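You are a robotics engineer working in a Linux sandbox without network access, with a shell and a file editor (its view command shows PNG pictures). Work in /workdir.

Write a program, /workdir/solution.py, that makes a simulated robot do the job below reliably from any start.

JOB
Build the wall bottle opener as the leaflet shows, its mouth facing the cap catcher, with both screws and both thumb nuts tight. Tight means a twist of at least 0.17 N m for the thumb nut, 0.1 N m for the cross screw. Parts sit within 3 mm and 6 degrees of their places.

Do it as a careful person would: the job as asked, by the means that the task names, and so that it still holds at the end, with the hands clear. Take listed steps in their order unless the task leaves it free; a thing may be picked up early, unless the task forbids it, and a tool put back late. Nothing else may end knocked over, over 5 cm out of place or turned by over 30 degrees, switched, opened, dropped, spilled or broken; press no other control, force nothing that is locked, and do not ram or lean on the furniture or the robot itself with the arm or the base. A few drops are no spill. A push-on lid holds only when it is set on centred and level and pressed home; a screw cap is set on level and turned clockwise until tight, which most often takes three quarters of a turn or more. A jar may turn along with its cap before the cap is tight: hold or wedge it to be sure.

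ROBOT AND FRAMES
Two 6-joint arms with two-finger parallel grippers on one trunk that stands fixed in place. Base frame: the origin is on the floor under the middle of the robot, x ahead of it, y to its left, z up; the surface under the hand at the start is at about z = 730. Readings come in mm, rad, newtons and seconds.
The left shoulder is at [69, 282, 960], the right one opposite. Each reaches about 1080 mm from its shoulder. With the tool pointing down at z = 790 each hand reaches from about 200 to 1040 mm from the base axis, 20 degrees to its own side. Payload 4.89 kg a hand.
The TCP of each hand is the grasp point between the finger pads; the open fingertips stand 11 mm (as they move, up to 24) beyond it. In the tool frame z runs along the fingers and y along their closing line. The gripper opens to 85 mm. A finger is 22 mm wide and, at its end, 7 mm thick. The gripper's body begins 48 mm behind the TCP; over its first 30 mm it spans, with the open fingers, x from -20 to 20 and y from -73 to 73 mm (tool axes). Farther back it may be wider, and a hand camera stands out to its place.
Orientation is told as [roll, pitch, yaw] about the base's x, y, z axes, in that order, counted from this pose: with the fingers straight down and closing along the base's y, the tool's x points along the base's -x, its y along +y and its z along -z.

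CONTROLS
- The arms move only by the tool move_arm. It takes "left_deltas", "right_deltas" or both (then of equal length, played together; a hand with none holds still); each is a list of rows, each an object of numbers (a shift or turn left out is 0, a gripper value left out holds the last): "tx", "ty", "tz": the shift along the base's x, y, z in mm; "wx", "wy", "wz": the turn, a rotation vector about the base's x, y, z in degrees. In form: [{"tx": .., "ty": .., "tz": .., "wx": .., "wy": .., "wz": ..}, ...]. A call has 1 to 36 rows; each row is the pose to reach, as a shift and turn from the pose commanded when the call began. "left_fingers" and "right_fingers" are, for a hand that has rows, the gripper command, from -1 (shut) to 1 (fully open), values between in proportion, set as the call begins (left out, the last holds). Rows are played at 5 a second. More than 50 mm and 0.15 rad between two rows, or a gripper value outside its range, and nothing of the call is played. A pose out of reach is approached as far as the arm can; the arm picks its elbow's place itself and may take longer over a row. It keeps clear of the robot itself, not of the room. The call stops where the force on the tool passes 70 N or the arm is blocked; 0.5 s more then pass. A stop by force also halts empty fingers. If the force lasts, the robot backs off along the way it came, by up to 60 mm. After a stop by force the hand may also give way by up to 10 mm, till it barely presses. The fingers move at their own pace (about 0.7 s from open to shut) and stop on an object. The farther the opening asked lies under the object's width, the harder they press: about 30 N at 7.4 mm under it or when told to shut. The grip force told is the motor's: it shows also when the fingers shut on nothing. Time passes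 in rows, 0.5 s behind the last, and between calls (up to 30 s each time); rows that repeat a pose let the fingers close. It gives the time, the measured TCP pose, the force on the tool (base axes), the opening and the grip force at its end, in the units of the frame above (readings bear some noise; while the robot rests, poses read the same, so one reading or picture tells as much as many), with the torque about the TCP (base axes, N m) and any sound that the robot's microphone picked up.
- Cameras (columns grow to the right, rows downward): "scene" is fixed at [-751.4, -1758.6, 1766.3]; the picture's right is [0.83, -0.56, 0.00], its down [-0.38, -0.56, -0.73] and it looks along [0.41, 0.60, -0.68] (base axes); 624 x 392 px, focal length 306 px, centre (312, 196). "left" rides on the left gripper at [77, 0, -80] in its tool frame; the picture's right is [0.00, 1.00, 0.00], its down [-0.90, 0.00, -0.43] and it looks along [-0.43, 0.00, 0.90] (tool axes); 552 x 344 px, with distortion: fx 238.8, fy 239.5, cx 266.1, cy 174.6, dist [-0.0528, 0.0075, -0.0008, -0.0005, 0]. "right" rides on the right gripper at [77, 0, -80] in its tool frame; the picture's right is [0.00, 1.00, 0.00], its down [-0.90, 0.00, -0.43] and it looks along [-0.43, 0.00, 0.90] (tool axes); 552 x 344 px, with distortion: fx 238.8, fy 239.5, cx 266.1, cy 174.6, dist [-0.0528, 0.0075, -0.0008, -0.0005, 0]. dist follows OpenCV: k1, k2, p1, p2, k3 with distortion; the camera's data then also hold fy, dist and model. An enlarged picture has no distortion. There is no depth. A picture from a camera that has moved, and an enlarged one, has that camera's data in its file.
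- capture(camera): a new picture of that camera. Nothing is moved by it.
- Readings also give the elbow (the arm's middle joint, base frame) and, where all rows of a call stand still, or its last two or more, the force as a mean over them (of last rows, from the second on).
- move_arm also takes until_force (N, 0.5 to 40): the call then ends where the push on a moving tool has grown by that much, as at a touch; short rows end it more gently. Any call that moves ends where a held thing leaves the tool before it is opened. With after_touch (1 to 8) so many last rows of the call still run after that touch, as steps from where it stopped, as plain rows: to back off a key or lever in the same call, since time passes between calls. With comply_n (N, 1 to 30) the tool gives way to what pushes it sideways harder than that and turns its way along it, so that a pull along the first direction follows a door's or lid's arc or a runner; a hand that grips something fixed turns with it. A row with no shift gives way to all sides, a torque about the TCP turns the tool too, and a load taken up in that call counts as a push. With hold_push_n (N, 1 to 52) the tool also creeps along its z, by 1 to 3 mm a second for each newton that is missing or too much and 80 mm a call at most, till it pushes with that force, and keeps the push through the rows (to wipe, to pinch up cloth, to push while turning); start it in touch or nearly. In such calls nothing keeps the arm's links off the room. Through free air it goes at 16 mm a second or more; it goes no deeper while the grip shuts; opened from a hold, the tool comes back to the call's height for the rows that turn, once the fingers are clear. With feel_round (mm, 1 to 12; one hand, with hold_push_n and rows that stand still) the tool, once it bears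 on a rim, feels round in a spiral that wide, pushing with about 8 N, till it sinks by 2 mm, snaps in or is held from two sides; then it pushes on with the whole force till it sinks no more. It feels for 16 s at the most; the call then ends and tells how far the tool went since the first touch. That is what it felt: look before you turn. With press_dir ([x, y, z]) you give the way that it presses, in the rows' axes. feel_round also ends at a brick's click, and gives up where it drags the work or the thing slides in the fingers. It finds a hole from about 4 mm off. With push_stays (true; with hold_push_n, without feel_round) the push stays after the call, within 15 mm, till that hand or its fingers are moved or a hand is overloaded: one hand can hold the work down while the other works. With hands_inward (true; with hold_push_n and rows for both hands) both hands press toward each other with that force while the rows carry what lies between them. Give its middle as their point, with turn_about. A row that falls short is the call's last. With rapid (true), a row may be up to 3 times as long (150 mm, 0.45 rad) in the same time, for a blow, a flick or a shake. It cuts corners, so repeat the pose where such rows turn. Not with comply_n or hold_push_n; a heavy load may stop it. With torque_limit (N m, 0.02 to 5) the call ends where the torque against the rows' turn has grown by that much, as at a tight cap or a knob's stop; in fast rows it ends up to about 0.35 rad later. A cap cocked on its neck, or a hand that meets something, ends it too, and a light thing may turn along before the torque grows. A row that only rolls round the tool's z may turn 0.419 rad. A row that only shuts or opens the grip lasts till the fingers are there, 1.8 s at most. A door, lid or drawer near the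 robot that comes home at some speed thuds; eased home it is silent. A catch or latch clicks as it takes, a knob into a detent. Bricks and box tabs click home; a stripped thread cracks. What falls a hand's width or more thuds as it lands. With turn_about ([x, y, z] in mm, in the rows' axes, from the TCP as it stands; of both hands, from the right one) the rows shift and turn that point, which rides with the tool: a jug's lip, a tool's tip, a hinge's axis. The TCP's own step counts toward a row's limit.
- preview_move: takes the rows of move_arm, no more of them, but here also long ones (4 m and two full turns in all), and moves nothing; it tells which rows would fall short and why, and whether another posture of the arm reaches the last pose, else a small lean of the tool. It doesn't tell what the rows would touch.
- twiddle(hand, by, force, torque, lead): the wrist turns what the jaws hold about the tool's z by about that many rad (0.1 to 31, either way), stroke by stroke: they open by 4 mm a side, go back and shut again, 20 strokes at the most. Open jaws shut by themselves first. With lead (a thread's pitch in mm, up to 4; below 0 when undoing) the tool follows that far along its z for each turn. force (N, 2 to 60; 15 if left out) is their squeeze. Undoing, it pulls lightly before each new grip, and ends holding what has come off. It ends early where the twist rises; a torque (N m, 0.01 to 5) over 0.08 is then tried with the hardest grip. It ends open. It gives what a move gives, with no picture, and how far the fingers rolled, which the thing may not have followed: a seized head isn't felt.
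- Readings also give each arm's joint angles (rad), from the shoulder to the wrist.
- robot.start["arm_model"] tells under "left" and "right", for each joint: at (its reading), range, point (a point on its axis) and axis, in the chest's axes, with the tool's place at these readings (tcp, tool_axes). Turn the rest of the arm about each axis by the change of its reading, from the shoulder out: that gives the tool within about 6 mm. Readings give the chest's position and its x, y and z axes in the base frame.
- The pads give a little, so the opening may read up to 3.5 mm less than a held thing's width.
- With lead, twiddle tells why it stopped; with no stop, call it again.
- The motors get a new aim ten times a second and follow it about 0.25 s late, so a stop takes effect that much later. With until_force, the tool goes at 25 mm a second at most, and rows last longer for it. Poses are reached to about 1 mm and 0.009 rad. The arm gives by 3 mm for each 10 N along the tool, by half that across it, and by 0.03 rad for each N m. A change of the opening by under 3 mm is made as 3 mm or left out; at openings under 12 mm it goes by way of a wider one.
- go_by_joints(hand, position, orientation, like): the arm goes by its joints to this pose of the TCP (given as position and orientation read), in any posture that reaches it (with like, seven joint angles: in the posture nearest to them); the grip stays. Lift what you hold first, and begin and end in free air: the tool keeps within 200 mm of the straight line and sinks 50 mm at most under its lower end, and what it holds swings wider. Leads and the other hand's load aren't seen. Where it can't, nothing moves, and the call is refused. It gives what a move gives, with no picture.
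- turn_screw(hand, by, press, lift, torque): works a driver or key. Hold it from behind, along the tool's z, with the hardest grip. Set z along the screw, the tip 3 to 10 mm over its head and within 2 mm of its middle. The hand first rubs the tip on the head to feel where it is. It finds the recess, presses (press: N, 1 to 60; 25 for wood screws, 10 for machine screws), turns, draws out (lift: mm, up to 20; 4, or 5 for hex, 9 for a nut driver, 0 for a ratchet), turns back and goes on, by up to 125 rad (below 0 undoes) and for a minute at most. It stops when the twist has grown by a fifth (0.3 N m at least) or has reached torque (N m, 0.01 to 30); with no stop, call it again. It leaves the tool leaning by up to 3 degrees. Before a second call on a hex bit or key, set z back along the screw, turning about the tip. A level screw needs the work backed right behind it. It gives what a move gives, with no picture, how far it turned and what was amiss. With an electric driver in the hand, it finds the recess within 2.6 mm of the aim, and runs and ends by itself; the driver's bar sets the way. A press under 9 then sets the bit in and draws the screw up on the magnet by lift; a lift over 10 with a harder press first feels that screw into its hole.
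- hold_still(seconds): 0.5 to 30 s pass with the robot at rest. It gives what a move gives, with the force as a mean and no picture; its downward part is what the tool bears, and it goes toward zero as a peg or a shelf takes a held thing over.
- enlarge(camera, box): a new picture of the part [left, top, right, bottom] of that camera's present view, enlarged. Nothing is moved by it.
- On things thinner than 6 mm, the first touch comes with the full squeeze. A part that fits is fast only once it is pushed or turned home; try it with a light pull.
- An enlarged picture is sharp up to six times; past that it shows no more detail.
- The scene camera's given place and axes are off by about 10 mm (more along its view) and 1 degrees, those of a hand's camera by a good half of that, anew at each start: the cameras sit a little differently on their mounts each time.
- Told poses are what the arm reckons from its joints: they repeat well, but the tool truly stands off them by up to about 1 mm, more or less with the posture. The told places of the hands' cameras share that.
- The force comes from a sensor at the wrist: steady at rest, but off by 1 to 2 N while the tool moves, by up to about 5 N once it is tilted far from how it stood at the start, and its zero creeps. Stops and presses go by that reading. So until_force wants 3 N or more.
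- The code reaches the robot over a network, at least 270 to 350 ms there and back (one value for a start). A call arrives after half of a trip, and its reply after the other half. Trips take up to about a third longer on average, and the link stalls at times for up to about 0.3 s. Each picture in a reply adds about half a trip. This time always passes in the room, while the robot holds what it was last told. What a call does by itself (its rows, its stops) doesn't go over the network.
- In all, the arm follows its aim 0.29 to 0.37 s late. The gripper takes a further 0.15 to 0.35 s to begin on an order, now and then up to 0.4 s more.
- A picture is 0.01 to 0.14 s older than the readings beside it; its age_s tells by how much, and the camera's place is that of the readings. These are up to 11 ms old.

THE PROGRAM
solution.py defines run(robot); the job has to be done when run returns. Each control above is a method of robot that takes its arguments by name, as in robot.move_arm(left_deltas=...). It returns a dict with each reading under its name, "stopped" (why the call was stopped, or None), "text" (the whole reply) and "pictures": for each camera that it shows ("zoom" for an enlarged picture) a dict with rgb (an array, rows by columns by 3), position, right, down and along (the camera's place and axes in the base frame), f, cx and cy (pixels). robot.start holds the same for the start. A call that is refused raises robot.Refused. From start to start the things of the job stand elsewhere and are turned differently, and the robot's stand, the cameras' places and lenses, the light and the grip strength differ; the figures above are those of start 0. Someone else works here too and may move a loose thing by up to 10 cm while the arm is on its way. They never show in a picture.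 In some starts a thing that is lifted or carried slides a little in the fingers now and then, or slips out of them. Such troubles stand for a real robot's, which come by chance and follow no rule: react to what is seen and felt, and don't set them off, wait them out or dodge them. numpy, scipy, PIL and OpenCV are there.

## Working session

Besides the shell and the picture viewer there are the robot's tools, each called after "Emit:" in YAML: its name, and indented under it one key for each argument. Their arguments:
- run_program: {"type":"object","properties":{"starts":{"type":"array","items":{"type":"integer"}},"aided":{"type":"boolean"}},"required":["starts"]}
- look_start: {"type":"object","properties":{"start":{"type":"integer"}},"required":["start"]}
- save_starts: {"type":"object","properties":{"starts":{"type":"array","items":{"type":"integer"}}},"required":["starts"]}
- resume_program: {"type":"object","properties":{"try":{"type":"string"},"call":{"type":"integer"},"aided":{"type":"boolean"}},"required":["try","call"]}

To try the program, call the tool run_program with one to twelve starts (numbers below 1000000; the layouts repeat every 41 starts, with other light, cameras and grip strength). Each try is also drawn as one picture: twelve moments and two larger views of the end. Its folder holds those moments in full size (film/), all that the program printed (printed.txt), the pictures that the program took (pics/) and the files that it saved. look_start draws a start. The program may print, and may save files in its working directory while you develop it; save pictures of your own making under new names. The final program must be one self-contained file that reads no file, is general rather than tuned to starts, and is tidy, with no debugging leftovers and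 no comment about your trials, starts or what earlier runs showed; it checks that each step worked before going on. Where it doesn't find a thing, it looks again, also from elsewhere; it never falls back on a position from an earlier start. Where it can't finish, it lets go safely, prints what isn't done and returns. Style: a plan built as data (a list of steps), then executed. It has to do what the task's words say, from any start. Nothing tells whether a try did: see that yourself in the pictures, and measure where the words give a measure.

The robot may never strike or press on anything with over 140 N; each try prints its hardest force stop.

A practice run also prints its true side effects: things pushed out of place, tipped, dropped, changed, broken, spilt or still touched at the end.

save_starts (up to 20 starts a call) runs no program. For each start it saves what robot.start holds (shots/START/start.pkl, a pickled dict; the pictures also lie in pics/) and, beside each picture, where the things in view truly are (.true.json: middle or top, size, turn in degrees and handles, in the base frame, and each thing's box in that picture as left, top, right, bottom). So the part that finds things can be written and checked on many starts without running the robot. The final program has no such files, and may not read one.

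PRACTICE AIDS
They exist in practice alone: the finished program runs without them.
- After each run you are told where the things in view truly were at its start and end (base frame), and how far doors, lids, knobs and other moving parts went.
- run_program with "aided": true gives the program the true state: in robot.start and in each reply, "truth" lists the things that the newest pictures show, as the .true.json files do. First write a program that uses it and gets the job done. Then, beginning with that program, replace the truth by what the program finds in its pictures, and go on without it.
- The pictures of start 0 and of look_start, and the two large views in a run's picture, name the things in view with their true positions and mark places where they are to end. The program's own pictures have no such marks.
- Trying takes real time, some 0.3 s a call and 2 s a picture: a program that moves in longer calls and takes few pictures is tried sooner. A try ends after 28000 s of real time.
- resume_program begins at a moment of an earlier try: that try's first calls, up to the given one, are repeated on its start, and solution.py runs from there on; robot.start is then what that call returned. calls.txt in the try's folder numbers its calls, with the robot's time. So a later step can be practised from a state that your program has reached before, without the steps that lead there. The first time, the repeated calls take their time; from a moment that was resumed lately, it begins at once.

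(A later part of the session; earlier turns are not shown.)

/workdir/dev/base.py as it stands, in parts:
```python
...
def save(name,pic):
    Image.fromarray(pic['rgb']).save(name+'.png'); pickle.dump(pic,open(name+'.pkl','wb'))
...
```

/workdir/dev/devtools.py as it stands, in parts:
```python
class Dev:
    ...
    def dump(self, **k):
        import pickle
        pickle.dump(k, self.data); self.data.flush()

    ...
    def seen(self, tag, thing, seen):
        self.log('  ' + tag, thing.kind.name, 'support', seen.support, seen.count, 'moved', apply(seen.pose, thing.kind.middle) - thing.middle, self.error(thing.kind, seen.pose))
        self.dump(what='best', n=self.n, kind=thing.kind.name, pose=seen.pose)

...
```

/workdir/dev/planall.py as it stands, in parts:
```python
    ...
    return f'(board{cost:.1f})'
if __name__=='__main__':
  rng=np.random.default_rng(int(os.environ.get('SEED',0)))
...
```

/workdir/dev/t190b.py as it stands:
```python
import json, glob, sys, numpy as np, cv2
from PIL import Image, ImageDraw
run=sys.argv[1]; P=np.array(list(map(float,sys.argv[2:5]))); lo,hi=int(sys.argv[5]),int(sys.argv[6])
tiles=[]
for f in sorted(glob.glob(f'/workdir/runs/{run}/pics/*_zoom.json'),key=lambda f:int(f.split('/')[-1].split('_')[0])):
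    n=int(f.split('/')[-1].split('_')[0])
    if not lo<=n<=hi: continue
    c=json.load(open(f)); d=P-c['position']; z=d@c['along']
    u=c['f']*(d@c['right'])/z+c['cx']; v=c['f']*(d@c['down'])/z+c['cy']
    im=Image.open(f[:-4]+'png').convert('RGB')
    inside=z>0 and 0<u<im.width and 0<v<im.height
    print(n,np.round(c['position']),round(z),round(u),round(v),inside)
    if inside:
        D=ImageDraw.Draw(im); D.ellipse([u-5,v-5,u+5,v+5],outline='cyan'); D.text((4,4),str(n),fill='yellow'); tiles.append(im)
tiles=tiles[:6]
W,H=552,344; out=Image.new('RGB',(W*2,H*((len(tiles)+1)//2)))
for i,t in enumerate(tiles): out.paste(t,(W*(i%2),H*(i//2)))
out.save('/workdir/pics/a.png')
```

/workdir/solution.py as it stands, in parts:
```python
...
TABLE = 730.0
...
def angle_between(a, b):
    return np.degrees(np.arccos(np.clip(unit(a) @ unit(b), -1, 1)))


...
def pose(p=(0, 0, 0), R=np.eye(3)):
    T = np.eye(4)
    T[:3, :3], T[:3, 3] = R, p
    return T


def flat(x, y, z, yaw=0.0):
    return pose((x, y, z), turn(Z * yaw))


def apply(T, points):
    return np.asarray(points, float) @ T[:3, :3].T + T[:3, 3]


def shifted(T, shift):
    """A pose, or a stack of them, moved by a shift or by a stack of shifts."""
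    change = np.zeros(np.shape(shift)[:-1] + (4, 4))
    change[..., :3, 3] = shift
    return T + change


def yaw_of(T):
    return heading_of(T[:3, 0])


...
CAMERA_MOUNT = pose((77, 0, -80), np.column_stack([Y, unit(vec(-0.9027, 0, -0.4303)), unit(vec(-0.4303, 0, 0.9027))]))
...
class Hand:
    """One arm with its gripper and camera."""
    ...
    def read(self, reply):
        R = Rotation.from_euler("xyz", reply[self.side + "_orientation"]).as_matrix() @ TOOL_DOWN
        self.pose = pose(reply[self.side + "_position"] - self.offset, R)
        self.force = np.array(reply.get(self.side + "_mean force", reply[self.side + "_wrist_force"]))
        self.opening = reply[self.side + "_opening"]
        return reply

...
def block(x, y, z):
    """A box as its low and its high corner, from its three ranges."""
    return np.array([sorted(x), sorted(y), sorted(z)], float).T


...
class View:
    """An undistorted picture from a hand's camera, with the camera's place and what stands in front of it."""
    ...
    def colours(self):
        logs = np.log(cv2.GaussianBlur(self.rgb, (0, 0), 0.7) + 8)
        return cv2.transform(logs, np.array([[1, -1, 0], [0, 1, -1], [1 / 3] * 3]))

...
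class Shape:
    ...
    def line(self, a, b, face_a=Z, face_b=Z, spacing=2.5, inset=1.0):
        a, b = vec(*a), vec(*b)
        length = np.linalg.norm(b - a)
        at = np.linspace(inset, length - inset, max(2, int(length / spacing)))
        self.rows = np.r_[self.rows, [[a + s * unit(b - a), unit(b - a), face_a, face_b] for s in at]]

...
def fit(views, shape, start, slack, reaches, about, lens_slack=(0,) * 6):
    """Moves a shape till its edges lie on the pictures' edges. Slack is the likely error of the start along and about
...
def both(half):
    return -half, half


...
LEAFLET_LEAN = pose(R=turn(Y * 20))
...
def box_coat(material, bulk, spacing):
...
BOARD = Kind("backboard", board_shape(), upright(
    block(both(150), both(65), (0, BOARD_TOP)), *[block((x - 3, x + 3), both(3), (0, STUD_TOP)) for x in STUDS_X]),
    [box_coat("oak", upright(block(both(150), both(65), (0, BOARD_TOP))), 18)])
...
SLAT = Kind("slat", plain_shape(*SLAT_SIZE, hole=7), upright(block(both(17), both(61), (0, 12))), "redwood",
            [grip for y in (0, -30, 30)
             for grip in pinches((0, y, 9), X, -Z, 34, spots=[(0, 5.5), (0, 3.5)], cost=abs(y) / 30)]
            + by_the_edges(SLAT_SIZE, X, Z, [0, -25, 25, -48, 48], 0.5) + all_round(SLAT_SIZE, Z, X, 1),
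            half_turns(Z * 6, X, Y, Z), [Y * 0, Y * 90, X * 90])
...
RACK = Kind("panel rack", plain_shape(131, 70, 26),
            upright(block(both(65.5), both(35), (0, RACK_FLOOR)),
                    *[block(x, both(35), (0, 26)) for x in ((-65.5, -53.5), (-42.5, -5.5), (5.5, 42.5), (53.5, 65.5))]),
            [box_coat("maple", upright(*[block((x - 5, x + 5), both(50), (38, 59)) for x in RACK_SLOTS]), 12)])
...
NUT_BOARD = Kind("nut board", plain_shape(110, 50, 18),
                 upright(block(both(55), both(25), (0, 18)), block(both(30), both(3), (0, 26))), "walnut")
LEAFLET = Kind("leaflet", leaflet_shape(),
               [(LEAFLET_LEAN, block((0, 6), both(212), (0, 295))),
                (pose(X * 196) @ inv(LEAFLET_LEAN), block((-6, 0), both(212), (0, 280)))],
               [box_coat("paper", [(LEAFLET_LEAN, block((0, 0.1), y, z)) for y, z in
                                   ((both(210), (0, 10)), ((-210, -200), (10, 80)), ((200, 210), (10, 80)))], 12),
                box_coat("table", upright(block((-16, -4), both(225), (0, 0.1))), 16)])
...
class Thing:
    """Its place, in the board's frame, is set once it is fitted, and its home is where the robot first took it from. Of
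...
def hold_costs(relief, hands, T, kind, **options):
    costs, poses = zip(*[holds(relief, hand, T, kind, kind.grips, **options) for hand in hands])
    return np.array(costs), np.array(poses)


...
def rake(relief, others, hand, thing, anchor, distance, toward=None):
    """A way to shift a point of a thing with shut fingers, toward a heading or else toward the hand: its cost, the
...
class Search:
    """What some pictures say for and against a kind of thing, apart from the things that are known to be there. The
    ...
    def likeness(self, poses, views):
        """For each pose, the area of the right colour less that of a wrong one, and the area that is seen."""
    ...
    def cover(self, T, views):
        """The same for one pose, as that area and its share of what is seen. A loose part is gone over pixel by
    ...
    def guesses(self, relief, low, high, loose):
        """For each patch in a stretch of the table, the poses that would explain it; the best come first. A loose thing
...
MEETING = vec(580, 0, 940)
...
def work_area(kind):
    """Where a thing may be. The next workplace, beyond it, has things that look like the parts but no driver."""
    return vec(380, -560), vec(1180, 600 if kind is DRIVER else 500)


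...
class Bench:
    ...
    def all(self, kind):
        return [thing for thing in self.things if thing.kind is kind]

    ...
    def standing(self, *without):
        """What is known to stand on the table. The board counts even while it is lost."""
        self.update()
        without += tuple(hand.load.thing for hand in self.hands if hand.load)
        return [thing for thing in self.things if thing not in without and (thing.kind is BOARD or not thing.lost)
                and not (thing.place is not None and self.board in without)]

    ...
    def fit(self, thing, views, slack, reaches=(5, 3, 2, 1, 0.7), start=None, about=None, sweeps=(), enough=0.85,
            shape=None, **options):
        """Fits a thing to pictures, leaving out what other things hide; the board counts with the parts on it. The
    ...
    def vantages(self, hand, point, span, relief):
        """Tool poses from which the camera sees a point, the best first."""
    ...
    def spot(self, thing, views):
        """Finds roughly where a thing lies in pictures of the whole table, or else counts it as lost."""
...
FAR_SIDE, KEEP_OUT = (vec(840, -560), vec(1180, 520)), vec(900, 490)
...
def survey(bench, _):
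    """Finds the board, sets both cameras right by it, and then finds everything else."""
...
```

View /workdir/pics/a.png

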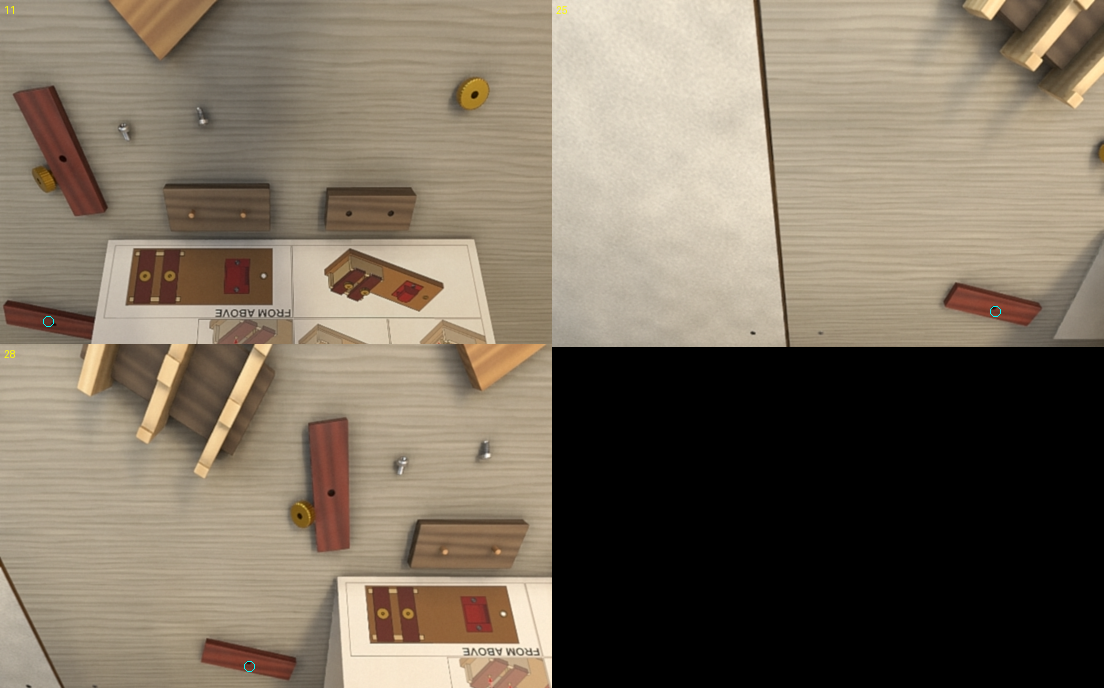

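```bash
cd /workdir && python3 dev/t190b.py 034_start190 1080 -166 742 480 640 | grep True | head -20; cat > dev/t190c.py <<'EOF'
import json, pickle, sys, time
exec(open('/workdir/solution.py').read())
np.set_printoptions(precision=1,suppress=True,linewidth=200)
class Rb: pass
rb=Rb(); rb.start=pickle.load(open('/workdir/shots/0/start.pkl','rb'))
b=Bench(rb)
c=json.load(open('/workdir/runs/034_start190/pics/028_zoom.json'))
ray=np.array(c['along'])+np.array(c['right'])*(338-c['cx'])/c['f']+np.array(c['down'])*(233-c['cy'])/c['f']
corner=c['position']+ray*(TABLE-c['position'][2])/ray[2]; print('leaflet corner',corner)
slat=Thing(SLAT,flat(1080,-166,TABLE,164))
b.things=[Thing(BOARD,flat(630,112,TABLE,129)),Thing(LEAFLET,flat(corner[0],corner[1]+210,TABLE)),Thing(LEAFLET,flat(corner[0]-15,700,TABLE)),slat,
  Thing(RACK,flat(756,-205,TABLE,-122)),Thing(NUT_BOARD,flat(913,70,TABLE,-90))]
relief=b.relief(slat)
for hand in b.hands:
    for span in (2*SLAT.radius+40,300+SLAT.radius):
        print(hand.side,span,len(b.vantages(hand,slat.middle,span,relief)))
costs,tools=hold_costs(relief,b.hands,slat.pose,SLAT); print('holds',np.isfinite(costs).sum(1),costs.min(1))
for h,g in zip(*np.nonzero(np.isfinite(costs))): print(h,g,costs[h,g].round(1),tools[h,g][:3,3],angle_between(tools[h,g][:3,2],-Z).round())
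axis=Y
for a in apply(slat.pose,SLAT.middle+np.outer((0,-0.7,0.7),axis)*SLAT.radius):
    print('rake',a,[rake(b.relief(),relief,h,slat,a,40)[0] for h in b.hands])
EOF
python3 dev/t190c.py
```

```text
527 [ 939.  -37. 1185.] 482 293 257 True
531 [ 838. -170. 1312.] 571 385 153 True
533 [ 801. -107. 1177.] 461 207 87 True
535 [ 938.   25. 1145.] 459 343 233 True
537 [ 855.  -67. 1085.] 355 93 61 True
546 [ 727.  133. 1120.] 518 52 321 True
558 [ 746. -380. 1119.] 502 445 311 True
560 [ 725. -130. 1119.] 517 251 323 True
566 [ 941.  -36. 1190.] 486 292 262 True
570 [ 946.  -40. 1204.] 497 282 260 True
583 [424. 176. 950.] 717 225 291 True
589 [ 837. -169. 1311.] 571 386 153 True
591 [ 801. -106. 1177.] 461 207 86 True
600 [ 727.  133. 1119.] 518 53 321 True
611 [ 746. -380. 1120.] 503 444 311 True
613 [ 725. -131. 1120.] 517 250 324 True
620 [423. 176. 950.] 718 224 289 True
626 [ 837. -170. 1311.] 571 385 153 True
628 [ 801. -107. 1177.] 461 206 87 True
637 [ 728.  132. 1118.] 517 52 321 True
leaflet corner [952.9 -60.7 730. ]
left 167.216351150314 14
left 363.608175575157 33
right 167.216351150314 84
right 363.608175575157 84
holds [0 0] [inf inf]
rake [1080. -166.  736.] [inf, 5.4399999999999995]
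rake [1092.3 -123.2  736. ] [inf, inf]
rake [1067.7 -208.8  736. ] [inf, 3.027777777777778]
```

```bash
cd /workdir && python3 dev/t190b.py 034_start190 1080 -166 742 520 540; for n in 527 529 531 533 535 537; do cat runs/034_start190/pics/${n}_zoom.json 2>/dev/null | tr -d ' \n' | cut -c1-300; echo; done
```

```text
521 [ 672.  215. 1028.] 192 1445 -368 False
524 [ 540.  177. 1028.] 517 125 556 False
527 [ 939.  -37. 1185.] 482 293 257 True
529 [ 835.  -99. 1118.] 398 132 -29 False
531 [ 838. -170. 1312.] 571 385 153 True
533 [ 801. -107. 1177.] 461 207 87 True
535 [ 938.   25. 1145.] 459 343 233 True
537 [ 855.  -67. 1085.] 355 93 61 True
540 [ 464.  382. 1139.] 628 -64 536 False
{"position":[938.8,-37.3,1184.7],"right":[0.7582,-0.5502,0.35],"down":[-0.6012,-0.7977,0.0483],"along":[0.2525,-0.2471,-0.9355],"f":411.6,"cx":273.8,"cy":260.5,"age_s":0.1}

{"position":[834.9,-99.1,1117.8],"right":[-0.2248,0.9744,0.0065],"down":[0.5599,0.1236,0.8193],"along":[0.7974,0.1877,-0.5734],"f":457.2,"cx":272.8,"cy":176.1,"age_s":0.128}

{"position":[837.7,-169.5,1311.6],"right":[-0.3511,-0.8052,-0.478],"down":[-0.8865,0.4503,-0.1074],"along":[0.3017,0.386,-0.8718],"f":341.3,"cx":274.8,"cy":243.7,"age_s":0.099}

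{"position":[801.1,-106.8,1177.0],"right":[-0.226,0.9742,-0.0018],"down":[0.5585,0.131,0.8191],"along":[0.7981,0.1841,-0.5737],"f":256.3,"cx":273.6,"cy":202.9,"age_s":0.104}

{"position":[938.3,25.1,1145.2],"right":[0.7758,-0.5281,0.3452],"down":[-0.5771,-0.8152,0.0496],"along":[0.2553,-0.2377,-0.9372],"f":455.8,"cx":271.7,"cy":179.1,"age_s":0.122}

{"position":[854.9,-66.9,1085.3],"right":[-0.2497,0.9684,0.0036],"down":[0.555,0.14,0.82],"along":[0.7935,0.2068,-0.5724],"f":414.6,"cx":272.1,"cy":260.2,"age_s":0.103}
```

View /workdir/pics/a.png

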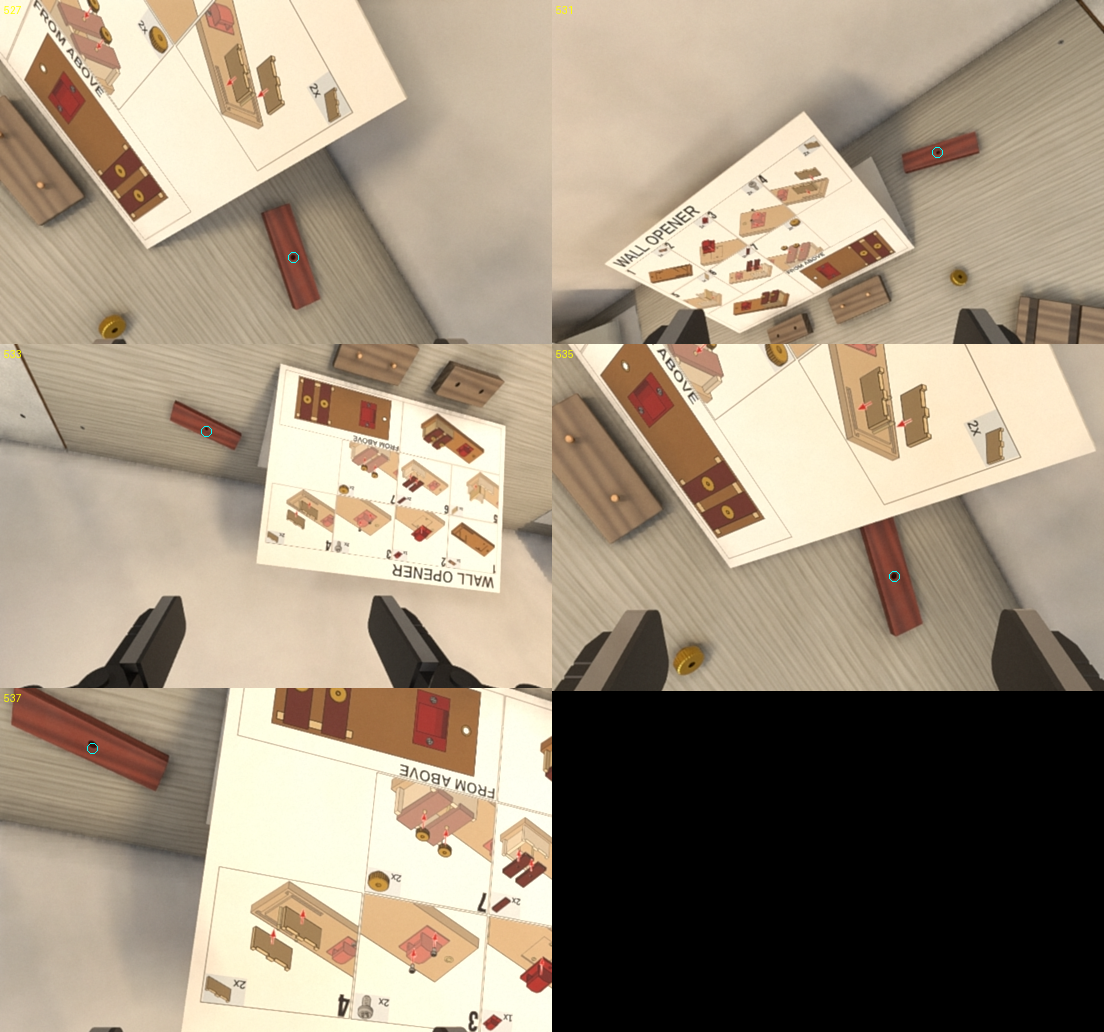

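```bash
cd /workdir && cat > dev/resurvey.py <<'EOF'
import json, pickle, sys, time, glob
from PIL import Image
exec(open(sys.argv[1]).read())
np.set_printoptions(precision=1,suppress=True,linewidth=200)
class Rb: pass
rb=Rb(); rb.start=pickle.load(open('/workdir/shots/0/start.pkl','rb'))
def picture(run,n):
    f=f'/workdir/runs/{run}/pics/{n:03d}_zoom'
    c=json.load(open(f+'.json')); c['rgb']=np.array(Image.open(f+'.png').convert('RGB')); return c
def view_of(hand,c):
    C=pose(c['position'],Rotation.from_matrix(np.column_stack([c['right'],c['down'],c['along']])).as_matrix())
    hand.pose=hand.aim=shifted(C@inv(CAMERA_MOUNT),-hand.offset); hand.opening=85
    return View(c,hand)
def replay(run):
    numbers=sorted(int(f.split('/')[-1].split('_')[0]) for f in glob.glob(f'/workdir/runs/{run}/pics/*_zoom.json'))
    b=Bench(rb); it=iter(numbers); b.seen=[]
    def look(self,point=None,span=None):
        v=view_of(self,picture(run,next(it))); b.seen.append(v); return v
    Hand.look=look; Bench.travel=lambda *a,**k:None
    survey(b,None); return b
if __name__=='__main__' and len(sys.argv)>2:
    b=replay(sys.argv[2])
    for t in b.things: print(t.kind.name,t.lost,t.pose[:3,3],round(yaw_of(t.pose)))
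    slat=b.all(SLAT)[1]
    s=Search(SLAT,b.seen[:12],b.standing(slat))
    for g in s.guesses(b.relief(slat),*work_area(SLAT),loose=False): print('guess',g[0].pose[:3,3],round(g[0].area),round(g[0].fill,2),g[0].rest,len(g[0].views))
    pickle.dump(([(t.kind.name,t.pose,t.lost) for t in b.things],[(h.lens_error,h.offset,h.table_colour) for h in b.hands]),open('/tmp/s190.pkl','wb'))
EOF
time python3 dev/resurvey.py solution.py 034_start190
```

```text
backboard False [628.1 111.6 730. ] 128
leaflet False [ 914.5 -251.7  732.1] -2
leaflet False [899.5 700.  730. ] 0
panel rack False [ 754.4 -206.6  730. ] 58
bottom panel False [ 729.2 -247.3  738. ] 58
side panel False [ 755.8 -207.3  738. ] 58
side panel False [ 782.  -166.6  738. ] 57
nut board False [911.5  68.7 730. ] 89
screw block False [912.7 228.8 730. ] -76
opener False [609.5 322.3 730. ] -90
slat False [856.2 -78.6 730. ] 97
slat False [1176.4  103.8  730. ] -155
thumb nut False [800.3 305.5 730. ] -12
thumb nut False [ 876.7 -105.1  730. ] 6
screwdriver False [936.6 455.8 739. ] 175
screw False [841.5 -14.9 732.4] 178
screw False [813.6  58.  732.4] 10
guess [1148.6  132.2  791. ] 55 0.43 2 2
guess [1157.6   87.7  791. ] 44 0.26 2 2
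guess [1125.   -56.6  791. ] -16 -1.0 2 2
guess [1027.5  -31.6  747. ] -116 -0.05 1 1
guess [973.7 -31.3 747. ] -336 -0.19 1 2
guess [476.  385.4 813. ] -353 -1.0 2 4
guess [954.9 214.8 747. ] -1373 -0.47 1 2
guess [1015.5  209.7  791. ] -1807 -0.68 2 2
real	0m30.371s
user	0m29.955s
sys	0m0.757s
```

```bash
cd /workdir && ls dev | tr '\n' ' '; cat > dev/tleaf9.py <<'EOF'
import sys; sys.argv=['x','/workdir/solution.py']
exec(open('/workdir/dev/resurvey.py').read())
things,hs=pickle.load(open('/tmp/s190.pkl','rb')); b=Bench(rb); run='034_start190'
numbers=sorted(int(f.split('/')[-1].split('_')[0]) for f in glob.glob(f'/workdir/runs/{run}/pics/*_zoom.json'))
for h,(l,o,c) in zip(b.hands,hs): h.lens_error,h.offset,h.table_colour=l,o,c
views=[view_of(b.hands[i//6],picture(run,n)) for i,n in enumerate(numbers[:12])]
b.things=[Thing(BOARD,things[0][1])]
def settled(T): return b.fit(Thing(LEAFLET, T), views, (8, 8, 0, 0, 0, 3), (12, 8, 5, 3, 2))
search=Search(LEAFLET,views,b.standing())
for g in search.guesses(b.relief(),*FAR_SIDE,loose=False):
    s=settled(g[0].pose); line=s.pose@np.array([pose(Y*y) for y in range(-400,401,5)])
    s2=settled(line[search.likeness(line,views)[0].argmax()])
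    print('guess',g[0].pose[:3,3],round(g[0].area),round(g[0].fill,2),'->',s.pose[:3,3],round(s.support,2),'->',s2.pose[:3,3],round(s2.support,2),s2.count,np.round(search.cover(s2.pose,views),2))
s=settled(flat(953,150,730)); print('true',s.pose[:3,3],s.support,s.count,search.cover(s.pose,views))
W,H=552,344; out=Image.new('RGB',(W*3,H*2))
for k,i in enumerate((2,3,9)):
    v=views[i]; out.paste(Image.fromarray(v.rgb.astype(np.uint8)),(W*k,0))
    out.paste(Image.fromarray((np.clip(search.maps[v][0][...,0]*127+128,0,255)).astype(np.uint8)).convert('RGB'),(W*k,H))
out.save('/workdir/pics/a.png')
EOF
time python3 dev/tleaf9.py
```

```text
base.py brief.sh build.sh cal1.py cal2.py cal3.py cal8.pkl cl.py col.pkl col1.py col2.py collect1.py collect2.py common.py devtools.py dims.py ends.py exp1.py exp2.py exp3.py exp4.py exp5.py exp6.py kin.py lens9.pkl lg.sh lib0.py mont.py mos.py names.py ov.py planall.py prep9.py rall.py rboard.py recog.py replay.py resurvey.py stats.py sub.py t122.py t190.py t190b.py t190c.py t99.py tbeside.py tboard.py tcal.py tcal2.py tcal3.py tconfirm.py tfind.py tile.py tleaf.py tleaf2.py tload.py tloop.py tloop2.py tneigh.py tneigh2.py toff.py toff2.py tpanel.py tpanel2.py tpanel3.py tpark.py tpark2.py tpass.py truth9.pkl tspot.py tspot2.py tsurvey.py tsurvey2.py x_driver.py guess [ 913.5 -241.1  732.1] 2164 0.41 -> [ 915.  -245.   732.1] 0.29 -> [ 914.5 -251.7  732.1] 0.28 305 [522.1   0.3]
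guess [960.4 147.5 732.1] 1415 0.22 -> [955.1 148.5 732.1] 0.58 -> [ 957.2 -242.9  732.1] 0.31 322 [305.5   0.2]
guess [969.5 343.3 732.1] 1135 0.21 -> [965.9 342.3 732.1] 0.35 -> [956.  358.4 732.1] 0.56 292 [238.3   0.2]
guess [1195.2  234.7  732.1] 0 0.0 -> [1195.2  234.7  732.1] 0.0 -> [1174.2 -164.8  732.1] 0.0 0 [107.8   0.8]
true [956.3 148.4 730. ] 0.5892351274787535 353 (np.float64(261.0657110811776), np.float64(0.16316261525047532))
real	0m2.629s
user	0m2.595s
sys	0m0.248s
```

View /workdir/pics/a.png

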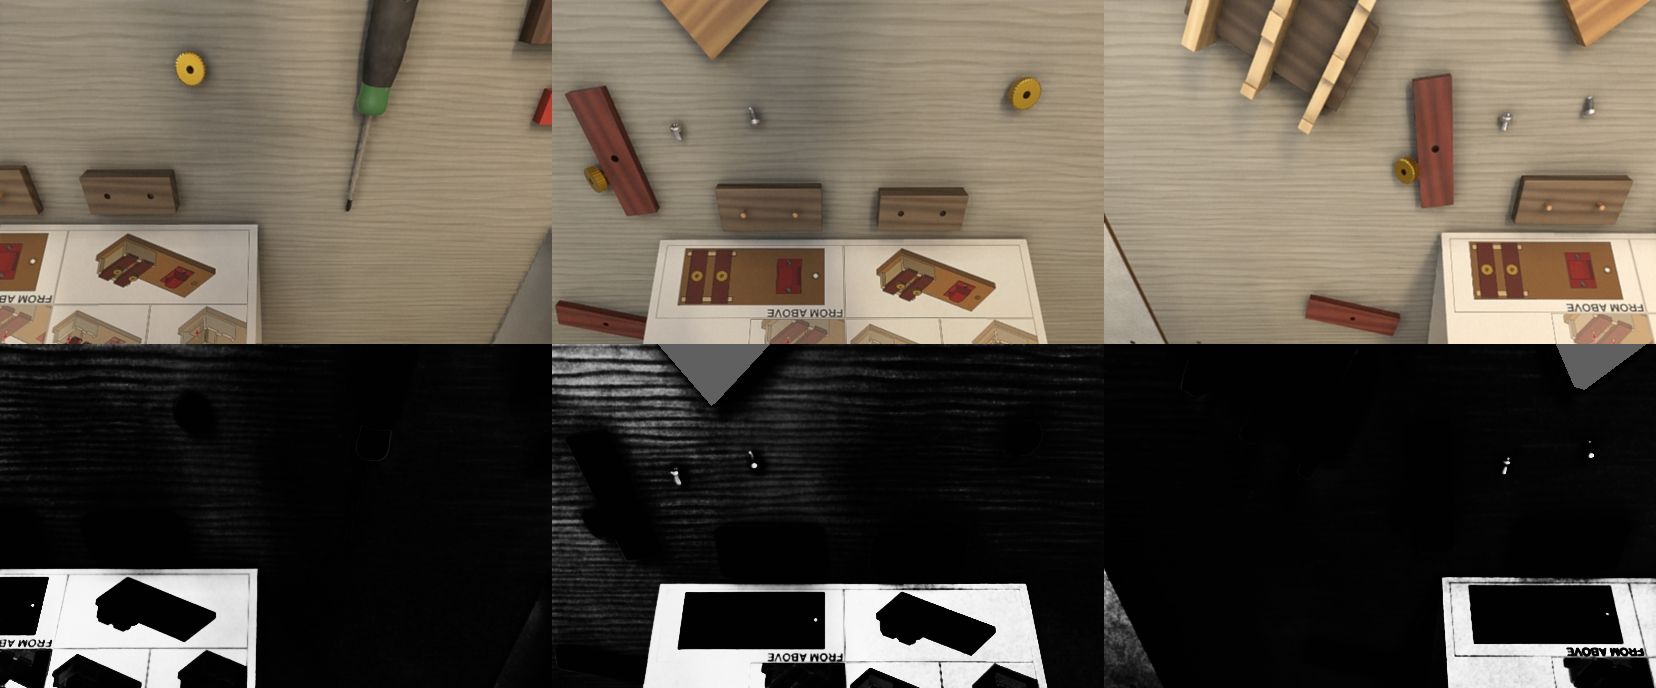

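```bash
cd /workdir; cat dev/tleaf2.py | head -30; ls -d runs/* | sed 's/_start.*//' | uniq -c | tail -12 | tr '\n' ' '; for r in 028 029 030 031 032; do ls runs/${r}_*/pics/004_zoom.png 2>/dev/null | wc -l; done; grep -n "class Run" -A28 dev/common.py
```

```text
__name__='x'
exec(open('/workdir/dev/planall.py').read())
def one(b,views):
    leaflet=Thing(LEAFLET,pose(MEETING))
    known=b.standing(); search=Search(LEAFLET,views,known)
    rough=[g[0].pose for g in search.guesses(Relief(known),*FAR_SIDE,loose=False)[:3]]
    out=[]
    for T in rough:
        T=b.fit(leaflet,views,(8,8,0,0,0,3),(12,8,5,3,2),T).pose
        line=np.array([T@pose(Y*y) for y in range(-400,401,5)])
        a,s=search.likeness(line,views); i=a.argmax()
        f=b.fit(leaflet,views,(8,8,0,0,0,3),(12,8,5,3,2),line[i])
        a2,s2=search.likeness(f.pose[None],views)[:,0]
        out.append((a2*f.support,a2,a2/max(s2,1),f.support,f.pose))
    out.sort(key=lambda o:-o[0])
    return ' | '.join(f'{apply(o[4],LEAFLET.middle)[:2].round()} {o[1]:.0f} {o[2]:.2f} {o[3]:.2f}' for o in out[:2])
for name in sys.argv[1:]:
    r=Run(name); things,st=r.things(23); rb=Rb(); rb.start=pickle.load(open('shots/0/start.pkl','rb')); b=Bench(rb)
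    views=[r.view(n) for n in range(1,13)]; DEV.truth={}; b.things=[things[0]]; t0=time.time()
    raw=one(b,views)
    for side in ('left','right'):
        m=next((m for n,m in r.meta.items() if n>20 and m['side']==side),None)
        for v in views:
            if m and v.hand.side==side: v.hand.lens_error,v.hand.offset=m['lens'],m['offset']; v.mount()
    print(f"{int(name.split('start')[1])%41:02d}",name[4:],raw[:30],' || ',one(b,views),flush=True)
      6 runs/023      12 runs/024      12 runs/025      12 runs/026      12 runs/027      12 runs/028      12 runs/029      12 runs/030      12 runs/031      12 runs/032      10 runs/033      11 runs/034 10
10
12
11
10
37:class Run:
38-    """A try's saved data."""
39-    def __init__(s,run):
40-        s.dir=sorted(glob.glob('/workdir/runs/'+run))[-1]; s.rows=[]
41-        with open(s.dir+'/data.pkl','rb') as f:
42-            while True:
43-                try: s.rows.append(pickle.load(f))
44-                except Exception: break
45-        s.files=sorted(glob.glob(s.dir+'/pics/*_zoom.png'),key=lambda p:int(os.path.basename(p).split('_')[0]))
46-        s.meta={r['n']:r for r in s.rows if r['what']=='view'}
47-    def view(s,n):
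48-        d=s.meta[n]; p=dict(d['pic']); p['rgb']=cv2.imread(s.files[n-1])[...,::-1]
49-        colour=next((r['colour'] for r in s.meta.values() if r['side']==d['side'] and r['colour'] is not None),None)
50-        h=FakeHand(d['pose'],d['opening'],d['lens'],colour,d['side']); h.offset=d['offset']
51-        return View(p,h)
52-    def get(s,what,n): return [r for r in s.rows if r['what']==what and r['n']==n]
53-    def things(s,n):
54-        r=[r for r in s.rows if r['what']=='state' and r['n']<=n][-1]
55-        return [Thing(KINDS[k],T,place,lost=lost) for k,T,place,lost in r['things']],r
56-KINDS={k.name:k for k in list(globals().values()) if isinstance(k,Kind)}
```

```bash
cd /workdir && cat > dev/tleaf10.py <<'EOF'
import sys; part=int(sys.argv[1]); sys.argv=['x','/workdir/solution.py']
exec(open('/workdir/dev/resurvey.py').read())
import os, copy
runs=sorted(os.path.basename(d) for d in glob.glob('/workdir/runs/03[0-4]_*'))[::-1][part::2]
wide=copy.copy(LEAFLET); face=[(LEAFLET_LEAN, block((0, 0.1), both(200), (10, 80)))]
wide.coats=LEAFLET.coats+[box_coat('table',face,16),box_coat('paper',face,16)]
out={}
for run in runs:
    b=Bench(rb); numbers=sorted(int(f.split('/')[-1].split('_')[0]) for f in glob.glob(f'/workdir/runs/{run}/pics/*_zoom.json'))
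    views=[view_of(b.hands[i//6],picture(run,n)) for i,n in enumerate(numbers[:12])]
    for k,h in enumerate(b.hands): h.table_colour=np.median([views[6*k+i].colours[::4,::4] for i in (0,1,4,5)],axis=(0,1,2))
    board=Thing(BOARD,pose(MEETING),lost=True); b.spot(board,views); b.things=[board]
    def settled(T): return b.fit(Thing(LEAFLET, T), views, (8, 8, 0, 0, 0, 3), (12, 8, 5, 3, 2))
    search=Search(wide,views,b.standing()); maps=search.maps
    def part_of(idx):
        s=copy.copy(search); s.kind=copy.copy(LEAFLET); s.kind.coats=[wide.coats[i] for i in idx]; s.maps={v:[m[i] for i in idx] for v,m in maps.items()}; return s
    old=part_of([0,1]); old.kind=LEAFLET; singles=[part_of([i]) for i in range(4)]; rows=[]
    for g in old.guesses(b.relief(),*FAR_SIDE,loose=False)[:3]:
        s=settled(g[0].pose); line=s.pose@np.array([pose(Y*y) for y in range(-400,401,5)])
        L=np.array([q.likeness(line,views) for q in singles])
        cands=[('plain',s),('slid',settled(line[(L[0,0]+L[1,0]).argmax()])),('slid2',settled(line[(L[0,0]+L[1,0]-0.3*L[2,0]).argmax()]))]
        for tag,f in cands: rows.append((tag,f.pose[:3,3],f.support,f.count,np.array([q.likeness(f.pose[None],views)[:,0] for q in singles])))
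    out[run]=rows; pickle.dump(out,open(f'/tmp/leaf{part}.pkl','wb'))
EOF
(OMP_NUM_THREADS=1 timeout 240 python3 dev/tleaf10.py 0 & OMP_NUM_THREADS=1 timeout 240 python3 dev/tleaf10.py 1; wait)
cat > dev/tleaf11.py <<'EOF'
import pickle,glob,json,numpy as np
np.set_printoptions(precision=1,suppress=True,linewidth=200)
D={**pickle.load(open('/tmp/leaf0.pkl','rb')),**pickle.load(open('/tmp/leaf1.pkl','rb'))}
TR=pickle.load(open('/workdir/dev/truth9.pkl','rb'))
def truth(k):
    ts=list(TR.get(k,[]))
    for f in glob.glob(f'/workdir/shots/{k}/pics/*.true.json'):
        tr=json.load(open(f)); ts+=tr if isinstance(tr,list) else tr['things']
    for t in ts:
        c=t.get('centre') or t.get('middle')
        if t['name']=='backing square': return np.array([c[0]+292,c[1]-540])
        if t['name']=='opener blank': return np.array([c[0]+237,c[1]-458])
        if t['name']=='maple bottle opener': return np.array([c[0]+332,c[1]+865])
        if t['name']=='screw block' and abs(t['yaw']+90)<0.6: return np.array([c[0]+42,c[1]-80])
T={r:truth(int(r.split('start')[1])%41) for r in D}
print(len(D),'no truth',[r for r in D if T[r] is None])
def test(name,tags,score):
    res=[]
    for r,rows in D.items():
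        if T[r] is None: continue
        rows=[x for x in rows if x[0] in tags]; good=[np.abs(x[1][:2]-T[r]).max()<25 for x in rows]; s=[score(x) for x in rows]
        g=max([a for a,k in zip(s,good) if k],default=0); b=max([a for a,k in zip(s,good) if not k],default=0)
        res.append((round(b/g,2) if g>0 else 99,r[-3:]))
    print(name,tags,sorted(res)[::-1][:7])
cov=lambda x:x[4][0,0]+x[4][1,0]
for tags in (['slid'],['plain','slid'],['slid2'],['plain','slid2']):
    test('old',tags,lambda x:x[2]*cov(x))
    test('sup2',tags,lambda x:x[2]**2*cov(x))
    test('face',tags,lambda x:x[2]*(cov(x)-0.3*x[4][2,0]))
    test('face2',tags,lambda x:x[2]**2*(cov(x)-0.3*x[4][2,0]))
for x in D['034_start190']: print(x[0],x[1],round(x[2],2),x[3],x[4].ravel())
EOF
python3 dev/tleaf11.py
```

```text
57 no truth ['034_start203', '031_start162', '030_start154', '030_start152', '034_start204', '034_start196', '033_start195', '033_start193', '033_start191', '032_start183', '032_start179', '031_start167', '031_start163', '030_start155']
old ['slid'] [(99, '205'), (99, '202'), (99, '201'), (99, '200'), (99, '198'), (99, '197'), (99, '194')]
sup2 ['slid'] [(99, '205'), (99, '202'), (99, '201'), (99, '200'), (99, '198'), (99, '197'), (99, '194')]
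face ['slid'] [(99, '205'), (99, '202'), (99, '201'), (99, '200'), (99, '198'), (99, '197'), (99, '194')]
face2 ['slid'] [(99, '205'), (99, '202'), (99, '201'), (99, '200'), (99, '198'), (99, '197'), (99, '194')]
old ['plain', 'slid'] [(99, '205'), (99, '202'), (99, '201'), (99, '200'), (99, '198'), (99, '197'), (99, '194')]
sup2 ['plain', 'slid'] [(99, '205'), (99, '202'), (99, '201'), (99, '200'), (99, '198'), (99, '197'), (99, '194')]
face ['plain', 'slid'] [(99, '205'), (99, '202'), (99, '201'), (99, '200'), (99, '198'), (99, '197'), (99, '194')]
face2 ['plain', 'slid'] [(99, '205'), (99, '202'), (99, '201'), (99, '200'), (99, '198'), (99, '197'), (99, '194')]
old ['slid2'] [(99, '205'), (99, '202'), (99, '201'), (99, '200'), (99, '198'), (99, '197'), (99, '194')]
sup2 ['slid2'] [(99, '205'), (99, '202'), (99, '201'), (99, '200'), (99, '198'), (99, '197'), (99, '194')]
face ['slid2'] [(99, '205'), (99, '202'), (99, '201'), (99, '200'), (99, '198'), (99, '197'), (99, '194')]
face2 ['slid2'] [(99, '205'), (99, '202'), (99, '201'), (99, '200'), (99, '198'), (99, '197'), (99, '194')]
old ['plain', 'slid2'] [(99, '205'), (99, '202'), (99, '201'), (99, '200'), (99, '198'), (99, '197'), (99, '194')]
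sup2 ['plain', 'slid2'] [(99, '205'), (99, '202'), (99, '201'), (99, '200'), (99, '198'), (99, '197'), (99, '194')]
face ['plain', 'slid2'] [(99, '205'), (99, '202'), (99, '201'), (99, '200'), (99, '198'), (99, '197'), (99, '194')]
face2 ['plain', 'slid2'] [(99, '205'), (99, '202'), (99, '201'), (99, '200'), (99, '198'), (99, '197'), (99, '194')]
plain [ 908.  -250.7  732.1] 0.25 301 [ -518.7   672.    873.2  1575.3  2631.4  3219.7 -2918.4  3219.7]
slid [ 910.1 -336.3  732.1] 0.19 278 [ -377.2   597.5   912.1  1335.5  1902.7  2801.2 -2007.6  2801.2]
slid2 [ 910.8 -644.1  732.1] 0.08 111 [ 154.2  211.5 -250.3  454.5 -479.6  762.7  478.8  762.7]
plain [960.6 357.5 732.1] 0.54 296 [   -3.5   636.8   215.9   666.1  -509.6  3065.8 -1007.2  3065.8]
slid [960.6 360.1 732.1] 0.59 293 [   -1.8   631.8   224.3   665.7  -463.2  3054.  -1032.   3054. ]
slid2 [961.8 150.8 732.1] 0.55 352 [  193.1   766.9   -78.2   826.2 -3670.6  3968.7 -1044.3  3968.7]
plain [1141.  -289.3  732.1] 0.18 106 [-299.6  310.   385.9  637.3    0.     0.     0.     0. ]
slid [1138.  -354.1  732.1] 0.15 110 [-325.   342.8  485.6  601.3   70.4   75.2  -70.5   75.2]
slid2 [1138.  -354.1  732.1] 0.15 110 [-325.   342.8  485.6  601.3   70.4   75.2  -70.5   75.2]
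```

```bash
cd /workdir && cat > dev/tleaf12.py <<'EOF'
exec(open('/workdir/dev/tleaf11.py').read().split('def test')[0])
cov=lambda x:x[4][0,0]+x[4][1,0]
def best(rows,tags,score):
    rows=sorted([x for x in rows if x[0] in tags],key=lambda x:-score(x)); b=rows[0]
    other=[score(x) for x in rows if np.abs(x[1][:2]-b[1][:2]).max()>25]
    return f"{b[1][:2].round()} {max(other+[0])/score(b):.2f}"
for r in sorted(D,key=lambda r:int(r.split('start')[1])%41):
    k=int(r.split('start')[1])
    print(k%41,k,T[r] if T[r] is None else T[r].round(),'| old',best(D[r],['slid'],lambda x:x[2]*cov(x)),'| face',best(D[r],['slid2'],lambda x:x[2]*(cov(x)-0.3*x[4][2,0])))
EOF
python3 dev/tleaf12.py
```

```text
57 no truth ['034_start203', '031_start162', '030_start154', '030_start152', '034_start204', '034_start196', '033_start195', '033_start193', '033_start191', '032_start183', '032_start179', '031_start167', '031_start163', '030_start155']
0 205 [955. 100.] | old [985.  58.] 0.45 | face [985.  58.] 0.01
0 164 [955. 100.] | old [977.  61.] 0.00 | face [977.  61.] 0.00
1 165 [955. 100.] | old [986.  -3.] 0.20 | face [986.  -3.] 0.01
2 166 [1005.    0.] | old [1037.  -79.] 0.00 | face [1037.  -79.] 0.00
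3 167 None | old [918. -84.] 0.36 | face [918. -84.] 0.33
4 168 [955.  50.] | old [977.  36.] 0.08 | face [977.  36.] 0.02
5 169 [905. 100.] | old [936.  58.] 0.30 | face [936.  58.] 0.01
6 170 [955. -50.] | old [ 980. -111.] 0.13 | face [ 980. -111.] 0.24
7 171 [955.  50.] | old [971. 257.] 0.77 | face [976.  51.] 0.00
8 172 [905. -50.] | old [ 926. -129.] 0.33 | face [ 926. -129.] 0.19
9 173 [905.  50.] | old [928. -34.] 0.00 | face [928. -34.] 0.00
10 174 [905.  50.] | old [918.  45.] 0.12 | face [918.  45.] 0.01
11 175 [955. 100.] | old [990.  50.] 0.61 | face [990.  50.] 0.03
12 176 [905.  50.] | old [929. -51.] 0.00 | face [929. -51.] 0.00
13 177 [905.   0.] | old [926. -11.] 0.00 | face [926. -11.] 0.00
14 178 [1055.    0.] | old [1095.  -60.] 0.00 | face [1095.  -60.] 0.00
15 179 None | old [993.  54.] 0.31 | face [993.  54.] 0.05
16 180 [955. 150.] | old [979. 110.] 0.07 | face [979. 110.] 0.02
17 181 [1005.    0.] | old [1035.  -72.] 0.00 | face [1035.  -72.] 0.00
18 182 [1005.   50.] | old [1029.   18.] 0.00 | face [1029.   18.] 0.00
19 183 None | old [926.  62.] 0.00 | face [926.  62.] 0.00
20 184 [1005.    0.] | old [1037. -105.] 0.00 | face [1037. -105.] 0.00
21 185 [955.  50.] | old [986.  -8.] 0.34 | face [986.  -8.] 0.04
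22 186 [955.   0.] | old [986. -46.] 0.00 | face [986. -46.] 0.00
22 145 [955.   0.] | old [980. -45.] 0.00 | face [980. -45.] 0.00
23 187 [955.  50.] | old [978.  -5.] 0.13 | face [978.  -5.] 0.01
24 188 [905.  50.] | old [916.   6.] 0.51 | face [916.   6.] 0.00
25 189 [955. 150.] | old [970.  75.] 0.17 | face [970.  75.] 0.01
26 190 [955. 150.] | old [961. 360.] 0.77 | face [962. 151.] 0.03
26 190 [955. 150.] | old [ 910. -314.] 0.63 | face [962. 151.] 0.00
26 149 [955. 150.] | old [960. 149.] 0.36 | face [960. 149.] 0.00
27 191 None | old [937. -23.] 0.00 | face [937. -23.] 0.00
28 192 [955. 150.] | old [962. 188.] 0.14 | face [962. 188.] 0.06
29 152 None | old [1010.   40.] 0.28 | face [1010.   40.] 0.01
29 193 None | old [1018.   43.] 0.26 | face [1018.   43.] 0.05
30 194 [955. 150.] | old [984. 103.] 0.23 | face [984. 103.] 0.01
30 153 [955. 150.] | old [975. 102.] 0.14 | face [975. 102.] 0.01
31 154 None | old [973.  61.] 0.83 | face [973.  61.] 0.04
31 195 None | old [971.  65.] 0.00 | face [970.  57.] 0.00
32 196 None | old [930. -52.] 0.00 | face [930. -52.] 0.00
32 155 None | old [933. -44.] 0.00 | face [933. -44.] 0.00
33 197 [955. 150.] | old [989.  92.] 0.47 | face [989.  92.] 0.01
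33 156 [955. 150.] | old [973.  92.] 0.33 | face [973.  92.] 0.00
34 198 [905. 150.] | old [928.  96.] 0.36 | face [928.  96.] 0.04
34 157 [905. 150.] | old [935. 107.] 0.20 | face [935. 107.] 0.01
35 199 [905.  50.] | old [921.  35.] 0.89 | face [930.  40.] 0.00
35 158 [905.  50.] | old [927.  39.] 0.42 | face [927.  39.] 0.00
36 200 [905. -50.] | old [ 909. -108.] 0.24 | face [ 909. -108.] 0.28
36 159 [905. -50.] | old [ 926. -112.] 0.52 | face [ 926. -108.] 0.22
37 201 [905.  50.] | old [932.   3.] 0.42 | face [932.   3.] 0.00
37 160 [905.  50.] | old [934.   3.] 0.45 | face [927.  -2.] 0.00
38 202 [1005.  100.] | old [1016.   29.] 0.09 | face [1016.   29.] 0.01
38 161 [1005.  100.] | old [1027.   28.] 0.11 | face [1027.   28.] 0.01
39 203 None | old [1020.   55.] 0.02 | face [1020.   55.] 0.01
39 162 None | old [1021.   65.] 0.00 | face [1021.   65.] 0.00
40 204 None | old [1033.   26.] 0.08 | face [1033.   26.] 0.03
40 163 None | old [1032.   23.] 0.16 | face [1032.   23.] 0.01
```

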